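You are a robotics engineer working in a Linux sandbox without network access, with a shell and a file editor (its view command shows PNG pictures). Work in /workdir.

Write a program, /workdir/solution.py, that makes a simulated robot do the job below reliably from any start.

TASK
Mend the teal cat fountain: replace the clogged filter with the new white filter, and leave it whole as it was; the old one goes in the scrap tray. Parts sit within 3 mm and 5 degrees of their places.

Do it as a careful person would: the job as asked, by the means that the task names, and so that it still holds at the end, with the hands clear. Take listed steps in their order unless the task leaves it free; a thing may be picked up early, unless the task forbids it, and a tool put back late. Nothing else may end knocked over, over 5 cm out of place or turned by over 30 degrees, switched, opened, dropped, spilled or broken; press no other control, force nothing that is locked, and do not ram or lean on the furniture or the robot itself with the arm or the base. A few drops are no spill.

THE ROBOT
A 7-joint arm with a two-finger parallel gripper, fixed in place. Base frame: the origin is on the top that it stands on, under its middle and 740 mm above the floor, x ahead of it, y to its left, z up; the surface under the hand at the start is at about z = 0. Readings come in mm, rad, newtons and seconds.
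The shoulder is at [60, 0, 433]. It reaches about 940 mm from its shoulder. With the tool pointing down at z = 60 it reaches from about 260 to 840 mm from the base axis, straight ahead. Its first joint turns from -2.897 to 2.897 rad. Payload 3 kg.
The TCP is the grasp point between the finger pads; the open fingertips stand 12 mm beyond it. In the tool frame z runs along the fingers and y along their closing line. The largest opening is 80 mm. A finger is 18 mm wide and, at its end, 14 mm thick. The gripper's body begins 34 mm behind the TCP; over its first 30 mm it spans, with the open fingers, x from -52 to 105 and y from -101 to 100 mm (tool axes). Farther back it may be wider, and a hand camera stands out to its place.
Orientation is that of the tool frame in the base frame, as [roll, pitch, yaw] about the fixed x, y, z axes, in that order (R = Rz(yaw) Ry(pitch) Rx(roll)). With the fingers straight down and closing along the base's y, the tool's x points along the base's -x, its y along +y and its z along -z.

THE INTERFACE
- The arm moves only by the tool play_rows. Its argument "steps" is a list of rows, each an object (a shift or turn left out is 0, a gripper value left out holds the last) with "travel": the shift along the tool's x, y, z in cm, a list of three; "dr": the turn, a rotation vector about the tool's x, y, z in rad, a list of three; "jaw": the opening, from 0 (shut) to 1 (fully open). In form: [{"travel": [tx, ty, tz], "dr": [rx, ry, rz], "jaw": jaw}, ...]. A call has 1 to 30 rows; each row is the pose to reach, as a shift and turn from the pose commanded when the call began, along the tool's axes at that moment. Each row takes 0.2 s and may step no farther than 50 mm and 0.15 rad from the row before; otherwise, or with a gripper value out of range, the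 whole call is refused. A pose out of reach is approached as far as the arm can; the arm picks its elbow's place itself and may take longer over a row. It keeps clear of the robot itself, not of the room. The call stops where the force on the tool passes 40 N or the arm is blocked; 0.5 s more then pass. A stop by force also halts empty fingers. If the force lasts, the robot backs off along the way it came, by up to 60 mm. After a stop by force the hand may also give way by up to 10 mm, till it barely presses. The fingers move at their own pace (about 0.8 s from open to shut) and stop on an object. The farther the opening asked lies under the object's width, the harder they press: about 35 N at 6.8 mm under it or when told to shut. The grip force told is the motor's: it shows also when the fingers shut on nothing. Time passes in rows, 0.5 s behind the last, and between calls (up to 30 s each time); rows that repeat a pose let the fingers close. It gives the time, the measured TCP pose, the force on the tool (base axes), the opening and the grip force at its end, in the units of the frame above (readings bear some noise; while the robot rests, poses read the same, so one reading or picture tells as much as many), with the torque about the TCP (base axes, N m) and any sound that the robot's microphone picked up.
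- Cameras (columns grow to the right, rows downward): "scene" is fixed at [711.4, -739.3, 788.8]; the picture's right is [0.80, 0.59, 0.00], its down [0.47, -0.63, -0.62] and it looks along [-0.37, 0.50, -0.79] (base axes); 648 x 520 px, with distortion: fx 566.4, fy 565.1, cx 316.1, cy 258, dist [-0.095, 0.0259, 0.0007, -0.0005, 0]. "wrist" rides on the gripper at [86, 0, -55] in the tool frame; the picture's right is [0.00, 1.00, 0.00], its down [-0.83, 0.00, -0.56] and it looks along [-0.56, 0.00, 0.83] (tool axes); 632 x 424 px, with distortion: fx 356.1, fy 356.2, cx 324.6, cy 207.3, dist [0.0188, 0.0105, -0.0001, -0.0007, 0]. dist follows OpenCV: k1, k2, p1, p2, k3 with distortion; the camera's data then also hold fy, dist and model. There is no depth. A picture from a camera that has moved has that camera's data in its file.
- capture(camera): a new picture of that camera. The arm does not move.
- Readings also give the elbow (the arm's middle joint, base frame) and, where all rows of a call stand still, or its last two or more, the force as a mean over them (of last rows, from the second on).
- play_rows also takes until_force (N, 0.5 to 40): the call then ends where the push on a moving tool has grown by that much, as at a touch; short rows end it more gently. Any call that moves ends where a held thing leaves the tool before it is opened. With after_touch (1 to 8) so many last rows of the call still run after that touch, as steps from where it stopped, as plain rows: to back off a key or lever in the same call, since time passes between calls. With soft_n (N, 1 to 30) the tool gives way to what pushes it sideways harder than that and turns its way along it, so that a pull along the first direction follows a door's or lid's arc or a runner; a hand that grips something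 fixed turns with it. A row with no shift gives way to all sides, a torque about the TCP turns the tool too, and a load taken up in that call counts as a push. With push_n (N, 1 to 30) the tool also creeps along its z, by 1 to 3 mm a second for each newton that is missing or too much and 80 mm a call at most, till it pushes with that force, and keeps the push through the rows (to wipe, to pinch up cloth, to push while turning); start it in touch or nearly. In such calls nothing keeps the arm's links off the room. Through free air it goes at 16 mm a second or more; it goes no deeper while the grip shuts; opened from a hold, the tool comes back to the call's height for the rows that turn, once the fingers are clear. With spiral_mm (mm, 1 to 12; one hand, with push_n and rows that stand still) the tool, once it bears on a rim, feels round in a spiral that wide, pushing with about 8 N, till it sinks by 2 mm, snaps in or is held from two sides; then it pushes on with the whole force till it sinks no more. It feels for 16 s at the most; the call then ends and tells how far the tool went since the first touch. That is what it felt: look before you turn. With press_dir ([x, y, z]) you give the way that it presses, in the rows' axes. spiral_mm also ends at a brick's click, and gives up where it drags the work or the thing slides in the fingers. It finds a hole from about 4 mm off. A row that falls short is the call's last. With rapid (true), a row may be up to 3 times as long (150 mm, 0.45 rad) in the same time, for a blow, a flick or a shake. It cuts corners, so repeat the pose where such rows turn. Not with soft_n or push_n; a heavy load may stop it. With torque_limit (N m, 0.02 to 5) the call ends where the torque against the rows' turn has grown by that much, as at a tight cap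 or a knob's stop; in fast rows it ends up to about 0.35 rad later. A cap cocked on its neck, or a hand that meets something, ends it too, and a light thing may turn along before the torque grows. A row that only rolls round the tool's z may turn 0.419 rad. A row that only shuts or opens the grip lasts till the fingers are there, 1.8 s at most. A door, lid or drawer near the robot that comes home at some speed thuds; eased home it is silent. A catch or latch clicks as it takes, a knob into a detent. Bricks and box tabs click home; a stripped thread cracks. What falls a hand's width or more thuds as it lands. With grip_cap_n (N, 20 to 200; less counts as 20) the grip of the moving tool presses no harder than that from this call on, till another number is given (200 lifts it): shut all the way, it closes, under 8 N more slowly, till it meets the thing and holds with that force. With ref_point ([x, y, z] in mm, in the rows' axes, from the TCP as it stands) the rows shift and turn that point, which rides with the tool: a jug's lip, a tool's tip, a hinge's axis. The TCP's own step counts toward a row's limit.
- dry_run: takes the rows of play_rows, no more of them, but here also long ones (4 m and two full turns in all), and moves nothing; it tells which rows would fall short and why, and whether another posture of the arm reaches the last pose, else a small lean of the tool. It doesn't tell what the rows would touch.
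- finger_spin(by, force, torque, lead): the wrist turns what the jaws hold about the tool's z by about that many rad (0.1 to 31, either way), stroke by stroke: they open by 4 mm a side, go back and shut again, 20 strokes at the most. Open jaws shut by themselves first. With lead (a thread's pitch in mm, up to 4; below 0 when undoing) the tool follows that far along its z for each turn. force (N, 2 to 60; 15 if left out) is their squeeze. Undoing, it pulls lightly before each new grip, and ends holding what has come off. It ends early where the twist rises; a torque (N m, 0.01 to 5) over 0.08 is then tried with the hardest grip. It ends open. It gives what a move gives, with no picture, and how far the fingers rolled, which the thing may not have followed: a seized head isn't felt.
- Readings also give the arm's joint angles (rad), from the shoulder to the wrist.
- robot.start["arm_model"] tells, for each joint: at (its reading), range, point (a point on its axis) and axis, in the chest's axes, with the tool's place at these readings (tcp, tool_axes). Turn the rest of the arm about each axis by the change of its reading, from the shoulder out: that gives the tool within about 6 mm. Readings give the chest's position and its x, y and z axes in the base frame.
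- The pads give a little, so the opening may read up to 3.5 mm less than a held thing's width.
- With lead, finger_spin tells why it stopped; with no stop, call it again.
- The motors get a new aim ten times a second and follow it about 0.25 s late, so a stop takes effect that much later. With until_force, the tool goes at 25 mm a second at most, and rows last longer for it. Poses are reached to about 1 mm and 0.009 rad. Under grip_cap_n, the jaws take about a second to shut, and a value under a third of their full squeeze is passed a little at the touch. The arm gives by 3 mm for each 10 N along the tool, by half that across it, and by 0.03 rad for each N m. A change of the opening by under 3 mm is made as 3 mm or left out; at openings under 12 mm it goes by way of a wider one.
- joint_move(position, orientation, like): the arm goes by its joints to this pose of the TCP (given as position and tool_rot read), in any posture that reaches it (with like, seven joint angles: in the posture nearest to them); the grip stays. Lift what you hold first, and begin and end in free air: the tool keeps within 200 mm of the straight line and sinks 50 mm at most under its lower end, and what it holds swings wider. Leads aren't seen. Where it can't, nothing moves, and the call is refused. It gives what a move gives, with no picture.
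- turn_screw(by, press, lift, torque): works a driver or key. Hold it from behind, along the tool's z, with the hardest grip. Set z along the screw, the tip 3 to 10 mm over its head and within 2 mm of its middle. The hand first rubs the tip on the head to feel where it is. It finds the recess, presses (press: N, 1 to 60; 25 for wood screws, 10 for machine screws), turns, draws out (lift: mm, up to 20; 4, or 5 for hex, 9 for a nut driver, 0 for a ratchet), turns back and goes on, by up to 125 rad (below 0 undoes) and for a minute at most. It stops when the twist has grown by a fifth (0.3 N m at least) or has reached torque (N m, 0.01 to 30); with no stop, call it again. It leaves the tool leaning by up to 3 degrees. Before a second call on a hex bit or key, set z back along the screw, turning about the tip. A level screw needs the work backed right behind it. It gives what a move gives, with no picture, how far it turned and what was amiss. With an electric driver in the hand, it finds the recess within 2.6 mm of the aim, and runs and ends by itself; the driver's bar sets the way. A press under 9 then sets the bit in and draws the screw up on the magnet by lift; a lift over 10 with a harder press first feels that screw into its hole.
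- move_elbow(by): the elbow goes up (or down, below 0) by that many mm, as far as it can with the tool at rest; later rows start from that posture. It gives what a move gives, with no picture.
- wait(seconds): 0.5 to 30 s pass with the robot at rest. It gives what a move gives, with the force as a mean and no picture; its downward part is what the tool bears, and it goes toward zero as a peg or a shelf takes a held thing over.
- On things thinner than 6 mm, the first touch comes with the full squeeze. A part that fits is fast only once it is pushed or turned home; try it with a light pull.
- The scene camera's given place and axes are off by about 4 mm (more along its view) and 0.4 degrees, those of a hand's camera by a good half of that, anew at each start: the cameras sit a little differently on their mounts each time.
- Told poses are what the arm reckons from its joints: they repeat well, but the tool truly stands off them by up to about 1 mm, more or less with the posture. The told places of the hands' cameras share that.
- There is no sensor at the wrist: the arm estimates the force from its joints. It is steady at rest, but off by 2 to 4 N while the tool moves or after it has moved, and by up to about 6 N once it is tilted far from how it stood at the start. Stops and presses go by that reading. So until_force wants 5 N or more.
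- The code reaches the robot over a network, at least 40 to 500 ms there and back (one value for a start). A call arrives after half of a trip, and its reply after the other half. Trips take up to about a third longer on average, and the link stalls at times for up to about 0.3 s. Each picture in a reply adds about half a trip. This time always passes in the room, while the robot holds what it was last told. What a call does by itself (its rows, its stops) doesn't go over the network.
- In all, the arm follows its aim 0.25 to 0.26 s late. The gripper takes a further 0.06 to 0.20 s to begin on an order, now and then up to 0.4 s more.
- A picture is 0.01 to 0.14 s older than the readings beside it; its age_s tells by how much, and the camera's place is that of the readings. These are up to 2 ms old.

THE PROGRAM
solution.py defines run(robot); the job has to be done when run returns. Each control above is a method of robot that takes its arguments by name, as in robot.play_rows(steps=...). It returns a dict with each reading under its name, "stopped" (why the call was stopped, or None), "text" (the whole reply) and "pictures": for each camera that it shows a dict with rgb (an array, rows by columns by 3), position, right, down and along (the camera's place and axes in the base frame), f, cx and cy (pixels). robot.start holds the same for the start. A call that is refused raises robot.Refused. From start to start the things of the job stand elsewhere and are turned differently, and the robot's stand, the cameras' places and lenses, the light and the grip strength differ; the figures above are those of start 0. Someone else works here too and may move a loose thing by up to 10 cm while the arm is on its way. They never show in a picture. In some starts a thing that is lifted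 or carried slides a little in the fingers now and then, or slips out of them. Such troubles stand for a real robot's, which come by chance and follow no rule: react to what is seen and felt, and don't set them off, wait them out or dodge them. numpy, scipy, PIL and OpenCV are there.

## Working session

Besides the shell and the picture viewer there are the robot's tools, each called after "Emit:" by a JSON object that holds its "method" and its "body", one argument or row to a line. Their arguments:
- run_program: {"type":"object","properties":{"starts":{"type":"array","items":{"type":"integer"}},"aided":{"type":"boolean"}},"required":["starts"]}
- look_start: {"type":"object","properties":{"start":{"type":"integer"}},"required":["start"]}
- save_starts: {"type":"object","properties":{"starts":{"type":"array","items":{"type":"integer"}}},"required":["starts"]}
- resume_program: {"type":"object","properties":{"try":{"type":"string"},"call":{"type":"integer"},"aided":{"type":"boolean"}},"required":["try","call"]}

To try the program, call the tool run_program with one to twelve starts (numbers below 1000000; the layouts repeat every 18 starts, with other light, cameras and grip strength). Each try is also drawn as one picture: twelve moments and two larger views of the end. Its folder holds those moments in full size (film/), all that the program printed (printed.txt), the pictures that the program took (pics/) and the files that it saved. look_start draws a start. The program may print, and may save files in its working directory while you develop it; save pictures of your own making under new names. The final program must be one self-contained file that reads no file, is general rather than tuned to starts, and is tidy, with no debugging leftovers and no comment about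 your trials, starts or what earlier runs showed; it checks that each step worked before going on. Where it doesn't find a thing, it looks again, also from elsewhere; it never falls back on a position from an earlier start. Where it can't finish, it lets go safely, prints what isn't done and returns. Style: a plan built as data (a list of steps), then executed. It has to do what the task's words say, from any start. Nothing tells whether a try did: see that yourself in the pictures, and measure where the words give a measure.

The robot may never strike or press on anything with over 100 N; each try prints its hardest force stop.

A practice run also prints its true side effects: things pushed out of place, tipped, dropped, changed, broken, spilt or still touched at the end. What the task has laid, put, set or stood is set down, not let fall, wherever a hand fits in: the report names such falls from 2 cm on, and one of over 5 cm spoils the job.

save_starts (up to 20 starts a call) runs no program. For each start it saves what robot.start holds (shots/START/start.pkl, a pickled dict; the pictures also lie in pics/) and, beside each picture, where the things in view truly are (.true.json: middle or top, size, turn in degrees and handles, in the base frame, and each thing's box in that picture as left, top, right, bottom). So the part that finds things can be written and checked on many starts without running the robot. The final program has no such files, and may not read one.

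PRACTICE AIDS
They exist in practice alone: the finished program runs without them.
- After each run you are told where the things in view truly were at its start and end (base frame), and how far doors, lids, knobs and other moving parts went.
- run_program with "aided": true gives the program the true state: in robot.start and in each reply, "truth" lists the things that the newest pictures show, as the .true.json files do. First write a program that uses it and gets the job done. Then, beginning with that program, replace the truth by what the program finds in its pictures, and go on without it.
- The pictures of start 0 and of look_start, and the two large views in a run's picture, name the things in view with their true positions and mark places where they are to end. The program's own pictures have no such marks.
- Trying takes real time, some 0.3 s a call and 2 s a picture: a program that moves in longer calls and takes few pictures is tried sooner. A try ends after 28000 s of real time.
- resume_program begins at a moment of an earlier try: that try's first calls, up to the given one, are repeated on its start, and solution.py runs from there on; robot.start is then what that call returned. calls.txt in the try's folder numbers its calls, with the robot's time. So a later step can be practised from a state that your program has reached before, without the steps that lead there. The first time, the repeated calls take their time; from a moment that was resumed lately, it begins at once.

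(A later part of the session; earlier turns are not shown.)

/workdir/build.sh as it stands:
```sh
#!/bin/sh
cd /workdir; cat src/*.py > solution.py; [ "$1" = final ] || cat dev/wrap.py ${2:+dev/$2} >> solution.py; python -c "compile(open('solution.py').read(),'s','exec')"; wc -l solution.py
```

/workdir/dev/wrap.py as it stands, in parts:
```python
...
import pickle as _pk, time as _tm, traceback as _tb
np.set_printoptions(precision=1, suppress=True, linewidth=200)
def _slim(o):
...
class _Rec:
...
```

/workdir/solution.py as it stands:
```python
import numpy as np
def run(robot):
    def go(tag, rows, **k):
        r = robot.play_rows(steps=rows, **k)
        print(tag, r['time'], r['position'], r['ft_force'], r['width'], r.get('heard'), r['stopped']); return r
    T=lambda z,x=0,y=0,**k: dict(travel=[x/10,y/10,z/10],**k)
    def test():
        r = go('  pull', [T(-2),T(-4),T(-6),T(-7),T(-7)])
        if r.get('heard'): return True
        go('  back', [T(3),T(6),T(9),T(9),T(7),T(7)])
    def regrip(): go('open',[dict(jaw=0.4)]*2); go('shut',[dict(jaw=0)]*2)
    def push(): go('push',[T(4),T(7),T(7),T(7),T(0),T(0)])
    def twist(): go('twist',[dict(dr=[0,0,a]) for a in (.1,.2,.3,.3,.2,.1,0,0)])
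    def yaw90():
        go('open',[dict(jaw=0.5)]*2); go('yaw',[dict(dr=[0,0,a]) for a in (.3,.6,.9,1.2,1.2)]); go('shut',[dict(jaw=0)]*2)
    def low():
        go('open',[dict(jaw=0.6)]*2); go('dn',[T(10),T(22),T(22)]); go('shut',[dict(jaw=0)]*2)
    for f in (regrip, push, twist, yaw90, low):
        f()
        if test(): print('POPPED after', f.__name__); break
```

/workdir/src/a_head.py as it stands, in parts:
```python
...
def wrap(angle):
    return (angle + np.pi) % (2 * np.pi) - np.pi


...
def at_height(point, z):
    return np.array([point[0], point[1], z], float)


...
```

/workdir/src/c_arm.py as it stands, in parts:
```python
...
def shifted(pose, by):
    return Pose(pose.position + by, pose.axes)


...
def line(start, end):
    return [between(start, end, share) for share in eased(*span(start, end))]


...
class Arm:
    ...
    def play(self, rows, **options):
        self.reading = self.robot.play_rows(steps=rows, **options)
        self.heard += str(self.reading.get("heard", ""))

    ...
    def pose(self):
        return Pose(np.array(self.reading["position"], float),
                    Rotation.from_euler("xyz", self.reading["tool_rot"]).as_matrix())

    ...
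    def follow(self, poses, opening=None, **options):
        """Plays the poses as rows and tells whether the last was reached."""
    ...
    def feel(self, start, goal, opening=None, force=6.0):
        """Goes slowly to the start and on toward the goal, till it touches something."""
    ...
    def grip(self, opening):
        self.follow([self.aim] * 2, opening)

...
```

Emit:
{"method": "resume_program", "body": {
  "try": "011_start0",
  "call": 33,
  "aided": true
}}

```text
start 0: the program ran to its end; ended at 95 s after 20 calls; force stops 1, the hardest at 40 N; side effects: cf riser is still touched; picture: runs/015_start0/film.png
truly, at the start (base frame, mm): cat fountain basin middle [299.0, -180.0, 32.0], turned -76.0 degrees; white filter middle [458.0, -277.0, 16.0], turned -38.0 degrees; drinking dish middle [299.0, -180.0, 85.0], turned -76.0 degrees; pump cover middle [299.0, -180.0, 27.0], turned -76.0 degrees; fountain spout middle [299.0, -180.0, 109.0], turned -76.0 degrees; scrap top [623.0, -351.0, 4.0], turned 102.0 degrees; scrap tray middle [623.0, -351.0, 11.0], turned 102.0 degrees
truly, at the end (base frame, mm): cat fountain basin middle [299.0, -178.0, 32.0], turned -76.0 degrees; white filter middle [458.0, -277.0, 16.0], turned -38.0 degrees; drinking dish middle [347.0, -414.0, 10.0], turned -105.0 degrees; pump cover middle [299.0, -178.0, 27.0], turned -76.0 degrees; riser pipe middle [299.0, -178.0, 77.0], turned -77.0 degrees; fountain spout middle [185.0, -378.0, 12.0], turned -76.0 degrees; scrap top [623.0, -351.0, 4.0], turned 102.0 degrees; leaflet middle [508.0, 45.0, 133.0], turned -35.0 degrees; scrap tray middle [623.0, -351.0, 11.0], turned 102.0 degrees
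open 64.1 [299.0, -179.7, 89.1] [-1.4, 2.9, 2.0] 32.2 None None
shut 65.5 [299.0, -179.7, 89.1] [-1.3, 2.7, 2.1] 12.9 None None
  pull 67.1 [298.7, -179.5, 92.4] [0.3, 2.3, -11.8] 12.9 None None
  back 68.9 [298.7, -179.7, 89.2] [-2.5, 3.7, 2.2] 12.9 None None
push 70.8 [298.7, -179.7, 89.2] [-0.8, 1.4, 1.8] 12.9 None None
  pull 72.4 [298.5, -179.8, 92.3] [0.5, 2.7, -12.5] 12.9 None None
  back 74.2 [298.5, -179.7, 89.0] [-1.8, 2.0, -1.2] 12.9 None None
twist 76.4 [298.7, -179.9, 89.0] [-0.9, 1.4, 2.7] 12.9 None None
  pull 78.0 [299.2, -179.2, 92.1] [0.6, 2.2, -13.8] 12.9 None None
  back 79.9 [299.2, -179.4, 88.8] [-1.7, 2.2, 0.0] 12.9 None None
open 81.1 [299.3, -179.4, 88.8] [0.5, 0.6, 0.1] 39.9 None None
yaw 82.7 [298.9, -179.8, 89.0] [-1.6, 2.3, -0.5] 39.9 None None
shut 84.1 [298.6, -179.7, 89.2] [-3.1, 2.2, -0.8] 13.3 None None
  pull 85.7 [298.6, -179.3, 92.5] [0.2, 2.6, -15.3] 13.3 None None
  back 87.5 [299.4, -179.2, 89.3] [0.8, 5.9, 0.5] 13.3 None None
open 88.9 [299.4, -179.2, 89.3] [-1.5, 2.1, 1.1] 48.3 None None
dn 90.1 [299.3, -179.7, 74.0] [0.0, 0.4, 1.3] 48.3 None stopped in row 3: the force on the tool passed its limit at 40 N (the readings are from after the stop); the commanded pose is now the measured one
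shut 91.5 [299.1, -179.6, 74.2] [-0.3, 0.8, 0.4] 22.8 None None
  pull 93.1 [298.9, -179.4, 76.7] [-0.9, -0.4, -14.1] 22.8 None None
  back 94.9 [299.1, -179.4, 74.7] [-2.1, 3.1, 2.0] 22.8 None None
```

```bash
cd /workdir; python - <<'EOF'
p='dev/wrap.py'; s=open(p).read()
s=s.replace("np.set_printoptions(precision=1","""import builtins as _bi
_tf = open('trace.txt', 'w')
def print(*a, **k):
    _bi.print(*a, file=_tf, flush=True)
    if not str(a[0]).startswith(' '): _bi.print(*[str(x)[-420:] for x in a])
np.set_printoptions(precision=1""",1)
open(p,'w').write(s)
EOF
cat > dev/x3.py <<'EOF'

def _pull_off(self):
    arm = self.arm; base = arm.aim; z0 = arm.pose.position[2]; f0 = arm.reading['ft_force'][2]
    name = self.held.name
    def done():
        if name != 'spout': raise SystemExit
    if 'pop' in arm.heard: print('POP', name, 'at grip', arm.heard); return done()
    last = 0
    for k in range(1, 12):
        arm.play([dict(travel=[0, 0, -0.08])] * 3)
        if 'pop' in arm.heard:
            print('POP', name, 'slow step', k, 'force before %.1f' % last); arm.aim = Pose(arm.pose.position, base.axes); return done()
        last = f0 - arm.reading['ft_force'][2]
        if arm.pose.position[2] - z0 > 1.8: break
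    print('POP', name, 'NOT slow; weight %.1f' % last); raise SystemExit
Job.pull_off = _pull_off
_feel = Arm.feel
def _feel2(self, start, goal, opening=None, force=6.0):
    if opening and goal.position[2] > 105:
        off = 1.5 * (int(self.robot.start['pictures']['scene']['rgb'].sum()) % 2); print('offset', off)
        goal = shifted(goal, goal.axes[:, 1] * off)
    _feel(self, start, goal, opening, force)
Arm.feel = _feel2
_run2 = run
def run(robot):
    try: _run2(robot)
    except SystemExit: pass
EOF
./build.sh dev x3.py
```

```text
1219 solution.py
```

Emit:
{"method": "run_program", "body": {
  "starts": [0,18,36,54,72,12,13],
  "aided": true
}}

```text
start 0: the program ran to its end; ended at 65 s after 34 calls; force stops 0; side effects: cf riser is still touched; picture: runs/016_start0/film.png
truly, at the start (base frame, mm): cat fountain basin middle [299.0, -180.0, 32.0], turned -76.0 degrees; white filter middle [458.0, -277.0, 16.0], turned -38.0 degrees; drinking dish middle [299.0, -180.0, 85.0], turned -76.0 degrees; pump cover middle [299.0, -180.0, 27.0], turned -76.0 degrees; fountain spout middle [299.0, -180.0, 109.0], turned -76.0 degrees; scrap top [623.0, -351.0, 4.0], turned 102.0 degrees; scrap tray middle [623.0, -351.0, 11.0], turned 102.0 degrees
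truly, at the end (base frame, mm): cat fountain basin middle [299.0, -180.0, 32.0], turned -76.0 degrees; white filter middle [458.0, -277.0, 16.0], turned -38.0 degrees; drinking dish middle [347.0, -414.0, 10.0], turned -105.0 degrees; pump cover middle [299.0, -180.0, 27.0], turned -76.0 degrees; riser pipe middle [299.0, -179.0, 79.0], turned -76.0 degrees; fountain spout middle [185.0, -378.0, 12.0], turned -75.0 degrees; scrap top [623.0, -351.0, 4.0], turned 102.0 degrees; leaflet middle [508.0, 45.0, 133.0], turned -35.0 degrees; scrap tray middle [623.0, -351.0, 11.0], turned 102.0 degrees
offset 0.0
POP spout at grip pop
POP riser pipe slow step 1 force before 0.0

start 18: the program ran to its end; ended at 70 s after 34 calls; force stops 0; side effects: cf riser is still touched; picture: runs/016_start18/film.png
truly, at the start (base frame, mm): cat fountain basin middle [299.0, -180.0, 32.0], turned -76.0 degrees; white filter middle [458.0, -277.0, 16.0], turned -38.0 degrees; drinking dish middle [299.0, -180.0, 85.0], turned -76.0 degrees; pump cover middle [299.0, -180.0, 27.0], turned -76.0 degrees; fountain spout middle [299.0, -180.0, 109.0], turned -76.0 degrees; scrap top [623.0, -351.0, 4.0], turned 102.0 degrees
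truly, at the end (base frame, mm): cat fountain basin middle [299.0, -179.0, 32.0], turned -76.0 degrees; white filter middle [458.0, -277.0, 16.0], turned -38.0 degrees; drinking dish middle [366.0, -414.0, 10.0], turned -90.0 degrees; pump cover middle [299.0, -179.0, 27.0], turned -76.0 degrees; riser pipe middle [299.0, -179.0, 80.0], turned -76.0 degrees; fountain spout middle [186.0, -377.0, 12.0], turned -75.0 degrees; scrap top [623.0, -351.0, 4.0], turned 102.0 degrees; leaflet middle [508.0, 45.0, 133.0], turned -35.0 degrees; scrap tray middle [623.0, -351.0, 11.0], turned 102.0 degrees
offset 0.0
POP spout at grip pop
POP riser pipe slow step 1 force before 0.0

start 36: the program ran to its end; ended at 77 s after 37 calls; force stops 0; side effects: cf riser is still touched; picture: runs/016_start36/film.png
truly, at the start (base frame, mm): cat fountain basin middle [299.0, -180.0, 32.0], turned -76.0 degrees; white filter middle [458.0, -277.0, 16.0], turned -38.0 degrees; drinking dish middle [299.0, -180.0, 85.0], turned -76.0 degrees; pump cover middle [299.0, -180.0, 27.0], turned -76.0 degrees; fountain spout middle [299.0, -180.0, 109.0], turned -76.0 degrees; scrap top [623.0, -351.0, 4.0], turned 102.0 degrees; leaflet middle [508.0, 45.0, 133.0], turned -35.0 degrees
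truly, at the end (base frame, mm): cat fountain basin middle [299.0, -180.0, 32.0], turned -76.0 degrees; white filter middle [458.0, -277.0, 16.0], turned -38.0 degrees; drinking dish middle [366.0, -414.0, 10.0], turned -90.0 degrees; pump cover middle [299.0, -180.0, 27.0], turned -76.0 degrees; riser pipe middle [299.0, -180.0, 80.0], turned -76.0 degrees; fountain spout middle [187.0, -379.0, 12.0], turned -74.0 degrees; scrap top [623.0, -351.0, 4.0], turned 102.0 degrees; leaflet middle [508.0, 45.0, 133.0], turned -35.0 degrees; scrap tray middle [623.0, -351.0, 11.0], turned 102.0 degrees
offset 0.0
POP spout slow step 2 force before 2.0
POP riser pipe slow step 1 force before 0.0

start 54: the program ran to its end; ended at 72 s after 37 calls; force stops 0; side effects: cf riser is still touched; picture: runs/016_start54/film.png
truly, at the start (base frame, mm): cat fountain basin middle [299.0, -180.0, 32.0], turned -76.0 degrees; white filter middle [458.0, -277.0, 16.0], turned -38.0 degrees; drinking dish middle [299.0, -180.0, 85.0], turned -76.0 degrees; pump cover middle [299.0, -180.0, 27.0], turned -76.0 degrees; fountain spout middle [299.0, -180.0, 109.0], turned -76.0 degrees; scrap top [623.0, -351.0, 4.0], turned 102.0 degrees; scrap tray middle [623.0, -351.0, 11.0], turned 102.0 degrees; leaflet middle [508.0, 45.0, 133.0], turned -35.0 degrees
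truly, at the end (base frame, mm): cat fountain basin middle [299.0, -179.0, 32.0], turned -76.0 degrees; white filter middle [458.0, -277.0, 16.0], turned -38.0 degrees; drinking dish middle [384.0, -432.0, 10.0], turned -75.0 degrees; pump cover middle [299.0, -179.0, 27.0], turned -76.0 degrees; riser pipe middle [299.0, -179.0, 80.0], turned -76.0 degrees; fountain spout middle [241.0, -359.0, 12.0], turned 19.0 degrees; scrap top [623.0, -351.0, 4.0], turned 102.0 degrees; leaflet middle [508.0, 45.0, 133.0], turned -35.0 degrees; scrap tray middle [623.0, -351.0, 11.0], turned 102.0 degrees
offset 0.0
POP spout slow step 1 force before 0.0
POP riser pipe slow step 1 force before 0.0

start 72: the program ran to its end; ended at 73 s after 34 calls; force stops 0; side effects: cf riser is still touched; picture: runs/016_start72/film.png
truly, at the start (base frame, mm): cat fountain basin middle [299.0, -180.0, 32.0], turned -76.0 degrees; white filter middle [458.0, -277.0, 16.0], turned -38.0 degrees; drinking dish middle [299.0, -180.0, 85.0], turned -76.0 degrees; pump cover middle [299.0, -180.0, 27.0], turned -76.0 degrees; fountain spout middle [299.0, -180.0, 109.0], turned -76.0 degrees; scrap top [623.0, -351.0, 4.0], turned 102.0 degrees; scrap tray middle [623.0, -351.0, 11.0], turned 102.0 degrees; leaflet middle [508.0, 45.0, 133.0], turned -35.0 degrees
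truly, at the end (base frame, mm): cat fountain basin middle [299.0, -179.0, 32.0], turned -76.0 degrees; white filter middle [458.0, -277.0, 16.0], turned -38.0 degrees; drinking dish middle [349.0, -415.0, 10.0], turned -105.0 degrees; pump cover middle [299.0, -179.0, 27.0], turned -76.0 degrees; riser pipe middle [299.0, -179.0, 79.0], turned -76.0 degrees; fountain spout middle [186.0, -379.0, 12.0], turned -76.0 degrees; scrap top [623.0, -351.0, 4.0], turned 102.0 degrees; leaflet middle [508.0, 45.0, 133.0], turned -35.0 degrees; scrap tray middle [623.0, -351.0, 11.0], turned 102.0 degrees
offset 0.0
POP spout at grip pop
POP riser pipe slow step 1 force before 0.0

start 12: the program ran to its end; ended at 71 s after 38 calls; force stops 0; side effects: cf riser is still touched; picture: runs/016_start12/film.png
truly, at the start (base frame, mm): cat fountain basin middle [453.0, 86.0, 32.0], turned -36.0 degrees; white filter middle [492.0, 301.0, 16.0], turned -92.0 degrees; drinking dish middle [453.0, 86.0, 85.0], turned -36.0 degrees; pump cover middle [453.0, 86.0, 27.0], turned -36.0 degrees; fountain spout middle [453.0, 86.0, 109.0], turned -36.0 degrees; scrap top [727.0, 230.0, 4.0], turned 52.0 degrees; leaflet middle [451.0, 476.0, 133.0], turned 1.0 degrees
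truly, at the end (base frame, mm): cat fountain basin middle [453.0, 86.0, 32.0], turned -36.0 degrees; white filter middle [492.0, 301.0, 16.0], turned -92.0 degrees; drinking dish middle [672.0, 18.0, 10.0], turned -66.0 degrees; pump cover middle [453.0, 86.0, 27.0], turned -36.0 degrees; riser pipe middle [453.0, 85.0, 80.0], turned -36.0 degrees; fountain spout middle [456.0, -108.0, 12.0], turned 23.0 degrees; scrap top [727.0, 230.0, 4.0], turned 52.0 degrees; scrap tray middle [727.0, 230.0, 11.0], turned 52.0 degrees; leaflet middle [451.0, 476.0, 133.0], turned 1.0 degrees
offset 0.0
POP spout slow step 2 force before -0.1
POP riser pipe slow step 1 force before 0.0

start 13: the program ran to its end; ended at 68 s after 37 calls; force stops 0; side effects: cf riser is still touched; picture: runs/016_start13/film.png
truly, at the start (base frame, mm): cat fountain basin middle [293.0, 363.0, 32.0], turned 18.0 degrees; white filter middle [487.0, 453.0, 16.0], turned -154.0 degrees; drinking dish middle [293.0, 363.0, 85.0], turned 18.0 degrees; pump cover middle [293.0, 363.0, 27.0], turned 18.0 degrees; fountain spout middle [293.0, 363.0, 109.0], turned 18.0 degrees; scrap top [393.0, 659.0, 4.0], turned 69.0 degrees; leaflet middle [49.0, 531.0, 133.0], turned 31.0 degrees; scrap tray middle [393.0, 659.0, 11.0], turned 69.0 degrees
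truly, at the end (base frame, mm): cat fountain basin middle [293.0, 363.0, 32.0], turned 18.0 degrees; white filter middle [487.0, 453.0, 16.0], turned -154.0 degrees; drinking dish middle [528.0, 306.0, 10.0], turned 18.0 degrees; pump cover middle [293.0, 363.0, 27.0], turned 18.0 degrees; riser pipe middle [293.0, 362.0, 80.0], turned 17.0 degrees; fountain spout middle [402.0, 217.0, 12.0], turned 78.0 degrees; scrap top [393.0, 659.0, 4.0], turned 69.0 degrees; leaflet middle [49.0, 531.0, 133.0], turned 31.0 degrees; scrap tray middle [393.0, 659.0, 11.0], turned 69.0 degrees
offset 0.0
POP spout slow step 1 force before 0.0
POP riser pipe slow step 3 force before 3.7
```

```bash
cd /workdir; grep '^  #' runs/014_start0/printed.txt | sed -n '9,13p;20,40p' | cut -c1-200; echo; grep '^  #' runs/016_start0/trace.txt | sed -n '9,13p;20,40p' | cut -c1-200; ls runs/016_start0
```

```text
  #9 pic wrist
  #10 t24  n12 {'until_force': 6.0} p [299.8, -180.0, 109.5] rot [-3.14, -0.0, 2.5] q [-0.6  0.3  0.   2.9 -0.  -0.1  0. ] F [-1.9  4.   2. ] w 54.9  
  #11 t25  n2  p [299.7, -180.2, 109.5] rot [3.14, -0.0, 2.49] q [-0.6  0.3  0.   2.9 -0.  -0.1  0. ] F [-0.7  3.4  2.5] w 31.1  {'heard': 'pop, pop'}
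  #12 t26  n3  p [299.6, -179.9, 146.8] rot [3.14, 0.0, 2.49] q [-0.6  0.1  0.   3.  -0.   0.   0. ] F [-1.3  1.4  0.3] w 31.1  {'heard': 'snap'}
  #13 t31  n16  p [186.4, -378.2, 38.4] rot [3.14, 0.0, 2.49] q [-1.2  0.7  0.   2.6  0.  -0.1 -0.6] F [1.3 2.9 1. ] w 31.1  
  #20 pic wrist
  #21 t43  n11 {'until_force': 6.0} p [299.6, -179.5, 90.1] rot [-3.14, 0.0, 2.49] q [-0.7  0.4  0.   2.9  0.1 -0.2 -0. ] F [1.4 1.3 2.3] w 57.0  
  #22 t45  n2  p [299.6, -179.5, 90.2] rot [-3.14, 0.0, 2.49] q [-0.7  0.4  0.   2.9  0.1 -0.2 -0. ] F [1.2 1.6 1.9] w 33.2  
  #23 t46  n4  p [298.9, -179.4, 149.0] rot [-3.14, 0.0, 2.49] q [-0.6  0.1 -0.   3.   0.1  0.  -0. ] F [-1.3  2.   0.1] w 33.2  
  #24 t50  n16  p [347.7, -414.1, 40.6] rot [3.14, 0.01, 1.98] q [-0.9  0.7 -0.1  2.2  0.3  0.2 -0. ] F [-1.3  1.3  0.9] w 33.2  
  #25 pic wrist
  #26 t53  n8 {'until_force': 6} p [347.9, -414.4, 15.6] rot [3.14, 0.0, 1.97] q [-0.9  0.8 -0.1  2.2  0.3  0.1 -0. ] F [-0.7  2.6 -0.5] w 33.2 stopped in row 8: touch 
  #27 t54  n2  p [347.9, -414.4, 15.5] rot [3.14, 0.0, 1.97] q [-0.9  0.8 -0.1  2.2  0.3  0.1 -0. ] F [-0.6  1.1 -0.8] w 47.2  
  #28 t55  n3  p [347.7, -413.8, 65.5] rot [3.14, 0.0, 1.97] q [-0.8  0.7 -0.1  2.3  0.3  0.2  0. ] F [-1.7  3.6  0.7] w 47.2  
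  #29 pic wrist
  #30 t59  n15  p [299.4, -179.3, 139.0] rot [-3.14, -0.0, 2.5] q [-0.6  0.2 -0.   3.   0.1 -0.  -0.1] F [0.1 1.4 0.3] w 37.4  
  #31 pic wrist
  #32 t62  n11 {'until_force': 6.0} p [299.9, -179.1, 89.3] rot [-3.14, -0.0, 2.5] q [-0.7  0.4  0.1  2.9  0.1 -0.2 -0.1] F [0.9 2.6 1.3] w 37.4  
  #33 t64  n2  p [299.5, -179.8, 89.3] rot [-3.14, -0.0, 2.5] q [-0.7  0.4  0.1  2.9  0.1 -0.2 -0.1] F [-0.6 -0.6  0.5] w 12.9  
  #34 t66  n3  p [299.4, -179.8, 89.3] rot [-3.14, -0.0, 2.5] q [-0.7  0.4  0.1  2.9  0.1 -0.2 -0.1] F [ 1.5  0.8 -4.4] w 12.9  
  #35 t67  n3  p [299.4, -179.8, 89.2] rot [-3.14, -0.0, 2.5] q [-0.7  0.4  0.1  2.9  0.1 -0.2 -0.1] F [ 1.   1.1 -4.1] w 12.9  
  #36 t68  n3  p [299.4, -179.8, 89.2] rot [-3.14, -0.0, 2.5] q [-0.7  0.4  0.1  2.9  0.1 -0.2 -0.1] F [ 1.1  1.1 -7.5] w 12.9  
  #37 t70  n3  p [299.3, -179.6, 89.3] rot [-3.14, -0.0, 2.5] q [-0.7  0.4  0.1  2.9  0.1 -0.2 -0.1] F [  0.3   1.  -11. ] w 12.9  
  #38 t71  n3  p [299.4, -179.7, 90.2] rot [-3.14, -0.0, 2.5] q [-0.7  0.4  0.1  2.9  0.1 -0.2 -0.1] F [  0.8   0.8 -11.5] w 12.9  
  #39 t72  n3  p [299.2, -179.5, 91.3] rot [-3.14, -0.0, 2.5] q [-0.7  0.4  0.1  2.9  0.1 -0.2 -0.1] F [ -0.3   1.2 -13.8] w 12.9  
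  #40 t73  n3  p [299.4, -179.7, 89.4] rot [-3.14, 0.0, 2.5] q [-0.7  0.4  0.1  2.9  0.1 -0.2 -0.1] F [ 0.2  1.5 -5.2] w 12.9  

  #9 pic wrist
  #10 t23  n12 {'until_force': 6.0} p [299.9, -180.1, 109.5] rot [3.14, -0.0, 2.5] q [-0.6  0.3  0.   2.9  0.  -0.1 -0. ] F [-0.6  0.7  2.4] w 54.9  
  #11 t25  n2  p [300.0, -180.3, 109.5] rot [3.14, -0.0, 2.5] q [-0.6  0.3  0.   2.9  0.  -0.1 -0. ] F [-1.5  1.   5.9] w 31.1  {'heard': 'pop'}
  #12 t26  n3  p [299.6, -179.8, 147.1] rot [3.14, -0.0, 2.5] q [-0.6  0.1  0.   3.   0.   0.  -0. ] F [-0.4  3.   1.4] w 31.1  
  #13 t30  n16  p [185.8, -378.6, 38.8] rot [3.14, -0.0, 2.5] q [-1.2  0.6  0.   2.6  0.  -0.1 -0.6] F [-0.6  1.7  0.8] w 31.1  
  #20 pic wrist
  #21 t43  n11 {'until_force': 6.0} p [299.7, -179.8, 90.4] rot [-3.14, 0.0, 2.5] q [-0.7  0.4  0.   2.9  0.1 -0.2 -0.1] F [-2.1  2.5  0.3] w 57.0  
  #22 t44  n2  p [299.7, -179.8, 90.5] rot [-3.14, 0.0, 2.5] q [-0.7  0.4  0.   2.9  0.1 -0.2 -0.1] F [-2.5  2.4  0.5] w 33.2  
  #23 t46  n4  p [299.0, -179.5, 148.6] rot [-3.14, 0.0, 2.5] q [-0.6  0.1 -0.   3.   0.1  0.  -0.1] F [-1.  -0.2 -0.5] w 33.2  
  #24 t50  n16  p [347.6, -414.6, 41.0] rot [-3.13, 0.0, 1.97] q [-0.8  0.7 -0.1  2.2  0.3  0.2  0. ] F [-1.8  2.3  1.5] w 33.2  
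  #25 pic wrist
  #26 t52  n8 {'until_force': 6} p [347.1, -415.1, 15.6] rot [3.14, 0.0, 1.97] q [-0.9  0.8 -0.   2.2  0.3  0.1 -0. ] F [-1.9  0.2  2.3] w 33.2 stopped in row 8: touch 
  #27 t53  n2  p [347.1, -415.1, 15.5] rot [3.14, 0.0, 1.97] q [-0.9  0.8 -0.   2.2  0.3  0.1 -0. ] F [-1.2  1.6  1.9] w 47.2  
  #28 t55  n3  p [346.8, -415.0, 65.8] rot [3.14, 0.0, 1.97] q [-0.8  0.7 -0.1  2.3  0.3  0.2  0. ] F [-1.1  2.   0.6] w 47.2  
  #29 pic wrist
  #30 t59  n15  p [299.7, -179.3, 139.1] rot [3.14, -0.0, 2.5] q [-0.6  0.2  0.   3.   0.1 -0.  -0.1] F [-0.9  0.8 -0.6] w 37.4  
  #31 pic wrist
  #32 t62  n11 {'until_force': 6.0} p [299.7, -179.6, 88.8] rot [3.14, -0.0, 2.5] q [-0.7  0.4  0.1  2.9  0.1 -0.2 -0.1] F [-1.8  1.1  1.3] w 37.4  
  #33 t64  n2  p [299.6, -179.8, 88.9] rot [3.14, -0.0, 2.5] q [-0.7  0.4  0.1  2.9  0.1 -0.2 -0.1] F [-2.4  1.   2.4] w 12.9  
  #34 t65  n3  p [299.2, -179.8, 90.9] rot [3.14, -0.0, 2.5] q [-0.7  0.4  0.1  2.9  0.1 -0.2 -0.1] F [-2.4  0.4  0.4] w 12.9  {'heard': 'pop'}
calls.txt
film
film.png
pics
printed.txt
solution.py
trace.txt
```

```bash
cd /workdir; cat > dev/x4.py <<'EOF'

def run(robot):
    arm = Arm(_Rec(robot)); A = arm.aim.axes; c = np.array([293.0, 361.6, 0])
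    def at(p, z, op=None): arm.follow(line(arm.aim, Pose(at_height(p, z), A)), op)
    for name, z, op, spot, zs in (('spout', 111, 55, (401, 216), 14), ('dish', 90.8, 57, (528, 306), 16), ('riser', 89, 37, (150, 250), 42), ('cover', 36, 80, (300, 180), 29)):
        at(c, z + 40, op); arm.feel(arm.aim, Pose(at_height(c, z), A), op); arm.heard = ''; arm.grip(0)
        print(name, 'grip', arm.heard, arm.width)
        z0 = arm.pose.position[2]; f0 = arm.reading['ft_force'][2]; fs = []
        for k in range(10 * (name != 'dish')):
            arm.play([dict(travel=[0, 0, -0.08])] * 3); fs.append(round(f0 - arm.reading['ft_force'][2], 1))
            if arm.heard or arm.pose.position[2] - z0 > 2.5: break
        print(name, fs, arm.heard, arm.pose.position[2] - z0)
        if name != 'dish' and 'pop' not in arm.heard: return
        arm.aim = Pose(arm.pose.position, A)
        at(c, 160); at(spot, 160); at(spot, zs + 5); arm.feel(arm.aim, Pose(at_height(spot, zs - 4), A)); arm.grip(op); at(spot, 160); at(c, 160)
EOF
./build.sh dev x4.py; tail -3 runs/014_start13/calls.txt
```

```text
1207 solution.py
128 237.7 s play_rows
129 237.8 s capture
130 239.9 s play_rows
```

Emit:
{"method": "resume_program", "body": {
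  "try": "014_start13",
  "call": 130,
  "aided": true
}}

```text
start 13: the program ran to its end; ended at 298 s after 36 calls; force stops 2, the hardest at 40 N; side effects: cf riser is still touched; picture: runs/017_start13/film.png
truly, at the start (base frame, mm): cat fountain basin middle [293.0, 363.0, 32.0], turned 18.0 degrees; white filter middle [487.0, 453.0, 16.0], turned -154.0 degrees; drinking dish middle [293.0, 363.0, 85.0], turned 18.0 degrees; pump cover middle [293.0, 363.0, 27.0], turned 18.0 degrees; fountain spout middle [293.0, 363.0, 109.0], turned 18.0 degrees; scrap top [393.0, 659.0, 4.0], turned 69.0 degrees; leaflet middle [49.0, 531.0, 133.0], turned 31.0 degrees; scrap tray middle [393.0, 659.0, 11.0], turned 69.0 degrees
truly, at the end (base frame, mm): cat fountain basin middle [294.0, 362.0, 34.0], turned 17.0 degrees; drinking dish middle [528.0, 306.0, 10.0], turned 19.0 degrees; pump cover middle [294.0, 362.0, 30.0], turned 107.0 degrees; riser pipe middle [294.0, 362.0, 80.0], turned 16.0 degrees; fountain spout middle [403.0, 214.0, 12.0], turned 18.0 degrees; clogged filter middle [391.0, 660.0, 20.0], turned 78.0 degrees; scrap top [393.0, 659.0, 4.0], turned 69.0 degrees; leaflet middle [49.0, 531.0, 133.0], turned 31.0 degrees; scrap tray middle [393.0, 659.0, 11.0], turned 69.0 degrees
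spout grip  31.1
spout [3.0, 3.8, 6.7, 0.7] pop 2.6000000000000085
dish grip  33.3
dish []  0.0
riser grip  13.1
riser [0.6, 0.7, 3.6, 6.1, 9.9, 12.0, 12.1, 11.8, 14.5]  3.0
```

```bash
cd /workdir; grep '^  #' runs/017_start13/trace.txt | cut -c1-250 | sed -n '8,30p' | sed 's/rot.*F/F/'; tail -12 runs/017_start13/calls.txt | head -4
```

```text
  #8 t253  n3  p [293.4, 360.9, 160.8] F [ 0.7  1.  -1. ] w 31.1  
  #9 t255  n8  p [400.6, 214.9, 160.1] F [0.5 1.3 0.6] w 31.1  
  #10 t257  n7  p [402.0, 214.7, 27.7] F [2.7 0.1 0.8] w 31.1 stopped in row 7: the force on the tool passed its limit at 40 N (the readings are from after the stop); the commanded pose is
  #11 t258  n5 {'until_force': 6.0} p [400.4, 214.5, 27.9] F [ 3.4 -2.8  0.8] w 31.1 stopped in row 3: the force on the tool passed its limit at 40 N (the readings are from after the stop)
  #12 t260  n2  p [399.7, 215.8, 27.3] F [1.6 0.8 1.3] w 55.1  {'stops so far': '2, the hardest at 40 N'}
  #13 t262  n6  p [400.8, 216.8, 159.5] F [ 1.  -0.2  0.5] w 55.1  {'stops so far': '2, the hardest at 40 N'}
  #14 t264  n8  p [292.4, 362.3, 159.6] F [ 0.8 -0.1  1. ] w 55.1  {'stops so far': '2, the hardest at 40 N'}
  #15 t265  n3  p [292.4, 361.6, 130.2] F [0.9 0.9 1.2] w 58.1  {'stops so far': '2, the hardest at 40 N'}
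  #16 t267  n10 {'until_force': 6.0} p [293.1, 362.1, 90.3] F [0.8 1.3 1.2] w 58.1  {'stops so far': '2, the hardest at 40 N'}
  #17 t269  n2  p [293.1, 362.1, 90.4] F [0.8 1.5 1.3] w 33.3  {'stops so far': '2, the hardest at 40 N'}
  #18 t270  n4  p [293.1, 361.8, 159.8] F [ 0.5  1.1 -0.1] w 33.3  {'stops so far': '2, the hardest at 40 N'}
  #19 t273  n10  p [528.4, 306.2, 160.6] F [ 0.   0.6 -0.3] w 33.3  {'stops so far': '2, the hardest at 40 N'}
  #20 t275  n6  p [528.6, 306.5, 21.4] F [0.5 1.3 1.2] w 33.3  {'stops so far': '2, the hardest at 40 N'}
  #21 t276  n3 {'until_force': 6.0} p [527.9, 307.1, 15.6] F [1.1 0.5 1.3] w 33.3 stopped in row 3: touch {'stops so far': '2, the hardest at 40 N'}
  #22 t278  n2  p [527.9, 307.0, 15.5] F [1.  0.7 0.5] w 57.3  {'stops so far': '2, the hardest at 40 N'}
  #23 t280  n7  p [527.5, 306.2, 160.1] F [2.  0.3 0. ] w 57.3  {'stops so far': '2, the hardest at 40 N'}
  #24 t282  n10  p [292.3, 361.5, 159.5] F [ 0.8 -0.3  0.2] w 57.3  {'stops so far': '2, the hardest at 40 N'}
  #25 t283  n3  p [292.8, 361.4, 128.7] F [ 0.8 -0.2  0.3] w 37.2  {'stops so far': '2, the hardest at 40 N'}
  #26 t286  n10 {'until_force': 6.0} p [292.8, 361.3, 88.9] F [1.4 1.  1.1] w 37.2  {'stops so far': '2, the hardest at 40 N'}
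  #27 t287  n2  p [292.4, 361.5, 88.9] F [-1.1  2.5  1.1] w 13.1  {'stops so far': '2, the hardest at 40 N'}
  #28 t288  n3  p [292.4, 361.5, 88.9] F [-2.2  2.5  0.5] w 13.1  {'stops so far': '2, the hardest at 40 N'}
  #29 t290  n3  p [292.4, 361.5, 88.9] F [-2.1  2.5  0.4] w 13.1  {'stops so far': '2, the hardest at 40 N'}
  #30 t291  n3  p [292.4, 361.5, 88.9] F [-1.7  3.3 -2.5] w 13.1  {'stops so far': '2, the hardest at 40 N'}
155 283.3 s play_rows
156 285.8 s play_rows
157 287.2 s play_rows
158 288.4 s play_rows
```

```bash
cd /workdir; cat > dev/x1.py <<'EOF'
import numpy as np
def run(robot):
    def go(tag, rows, **k):
        r = robot.play_rows(steps=rows, **k)
        print(tag, r['time'], r['position'], r['ft_force'], r['width'], r.get('heard'), (r['stopped'] or '')[:70]); return r
    T=lambda z,x=0,y=0,**k: dict(travel=[x/10,y/10,z/10],**k)
    D=lambda z,a: dict(travel=[0,0,z/10],dr=a)
    for tag, rows, k in [
        ('press+side', [T(7),T(7),T(7,0,4),T(7,0,4),T(7,0,-4),T(7,0,-4),T(7),T(0),T(0)], {}),
        ('press+tiltx', [T(6),D(6,[.08,0,0]),D(6,[.08,0,0]),D(6,[0,0,0]),D(6,[-.08,0,0]),D(6,[-.08,0,0]),T(6),T(0),T(0)], {}),
        ('pull+tiltx', [T(-3),D(-3,[.1,0,0]),D(-3,[.1,0,0]),D(-3,[0,0,0]),D(-3,[-.1,0,0]),D(-3,[-.1,0,0]),T(-3),T(0),T(0)], {}),
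        ('shake20', [T(-25),T(-25),T(-5),T(-50),T(-50)], {}), ('down', [T(25), T(40), T(46), T(50), T(52), T(50)], {}),
        ('rapid60', [T(-60), T(-60)], dict(rapid=True)), ('down', [T(25), T(45), T(55), T(60), T(62), T(60)], {}),
        ('rapid80', [T(-80), T(-80)], dict(rapid=True)), ('down', [T(25), T(55), T(70), T(77), T(80), T(82), T(80)], {}),
        ('shake40', [T(-45),T(-45),T(-5),T(-85),T(-85)], dict(rapid=True)), ('down', [T(25), T(55), T(75), T(82), T(85), T(87), T(85)], {}),
        ('rapid120', [T(-120), T(-120)], dict(rapid=True)), ('down', [T(25), T(65), T(100), T(115), T(120), T(122), T(120)], {}),
        ]:
        r = go(tag, rows, **k)
        if r.get('heard'): break
EOF
cp dev/x1.py solution.py
```

```text
(no output)
```

Emit:
{"method": "resume_program", "body": {
  "try": "017_start13",
  "call": 157,
  "aided": true
}}

```text
start 13: the program ran to its end; ended at 305 s after 10 calls; force stops 2, the hardest at 40 N; side effects: cf riser is still touched; picture: runs/018_start13/film.png
truly, at the start (base frame, mm): cat fountain basin middle [293.0, 363.0, 32.0], turned 18.0 degrees; white filter middle [487.0, 453.0, 16.0], turned -154.0 degrees; drinking dish middle [293.0, 363.0, 85.0], turned 18.0 degrees; pump cover middle [293.0, 363.0, 27.0], turned 18.0 degrees; fountain spout middle [293.0, 363.0, 109.0], turned 18.0 degrees; scrap top [393.0, 659.0, 4.0], turned 69.0 degrees; leaflet middle [49.0, 531.0, 133.0], turned 31.0 degrees; scrap tray middle [393.0, 659.0, 11.0], turned 69.0 degrees
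truly, at the end (base frame, mm): cat fountain basin middle [290.0, 358.0, 32.0], turned 15.0 degrees; drinking dish middle [528.0, 306.0, 10.0], turned 19.0 degrees; pump cover middle [290.0, 358.0, 27.0], turned 105.0 degrees; riser pipe middle [293.0, 362.0, 162.0], turned 12.0 degrees; fountain spout middle [403.0, 214.0, 12.0], turned 18.0 degrees; clogged filter middle [391.0, 660.0, 20.0], turned 78.0 degrees; scrap top [393.0, 659.0, 4.0], turned 69.0 degrees; leaflet middle [49.0, 531.0, 133.0], turned 31.0 degrees; scrap tray middle [393.0, 659.0, 11.0], turned 69.0 degrees
press+side 289.6 [292.5, 361.9, 88.9] [-3.0, 0.9, 1.2] 13.1 None 
press+tiltx 292.0 [292.8, 361.4, 87.5] [-0.3, 2.9, 0.8] 12.9 None 
pull+tiltx 294.4 [292.8, 361.3, 88.9] [0.1, 2.0, 1.4] 12.9 None 
shake20 295.9 [293.0, 360.7, 138.4] [0.9, 0.0, -12.4] 12.9 None 
down 297.7 [293.0, 361.1, 88.8] [0.4, 1.2, -11.4] 12.9 None 
rapid60 298.7 [292.8, 360.6, 147.9] [1.4, 0.4, -13.1] 12.9 None 
down 300.5 [293.1, 361.1, 89.1] [-0.3, 1.8, -11.8] 12.9 None 
rapid80 301.4 [292.7, 360.5, 168.5] [0.9, 0.8, -12.9] 12.9 None 
down 303.4 [293.4, 361.3, 89.1] [0.8, 0.5, -11.7] 12.9 None 
shake40 305.0 [293.3, 361.6, 173.9] [1.0, 1.8, 0.7] 12.9 pop
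```

```bash
cd /workdir; cat > dev/x3.py <<'EOF'

def _pull_off(self):
    arm = self.arm; base = arm.aim; z0 = arm.pose.position[2]
    name = self.held.name
    print('GRIP', name, repr(arm.heard), arm.reading['ft_force'])
    if name == 'spout':
        if MODE[0] == 0:
            for tag, rows in (('y1', [dict(travel=[0, .1, 0])] * 3 + [{}] * 2), ('y2', [dict(travel=[0, .2, 0])] * 3+ [{}] * 2), ('x2', [dict(travel=[.2, 0, 0])] * 3+ [{}] * 2), ('z5', [dict(travel=[0, 0, .5])] * 3+ [{}] * 2)):
                arm.heard = ''; arm.play(rows); print(tag, repr(arm.heard))
        arm.heard = ''
        arm.follow(line(base, shifted(base, UP * 30))); print('lift', repr(arm.heard), arm.reading['ft_force']); arm.heard = ''
        return
    arm.heard = ''
    arm.follow([shifted(base, UP * 4), shifted(base, UP * 8), shifted(base, UP * 8)]); print('lift', repr(arm.heard), arm.reading['ft_force'])
    raise SystemExit
Job.pull_off = _pull_off
MODE = [0]
_feel = Arm.feel
def _feel2(self, start, goal, opening=None, force=6.0):
    if opening and goal.position[2] > 105:
        if MODE[0]: goal = shifted(goal, goal.axes[:, 1] * 1.5)
        _feel(self, start, goal, opening, force)
        if MODE[0] == 2: self.play([{}], grip_cap_n=20)
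    else: _feel(self, start, goal, opening, force)
Arm.feel = _feel2
_run2 = run
def run(robot):
    MODE[0] = int(np.asarray(robot.start['pictures']['scene']['rgb'])[100:200, 100:200].astype(int).sum()) % 3; print('MODE', MODE[0])
    try: _run2(robot)
    except SystemExit: pass
EOF
./build.sh dev x3.py
```

```text
1222 solution.py
```

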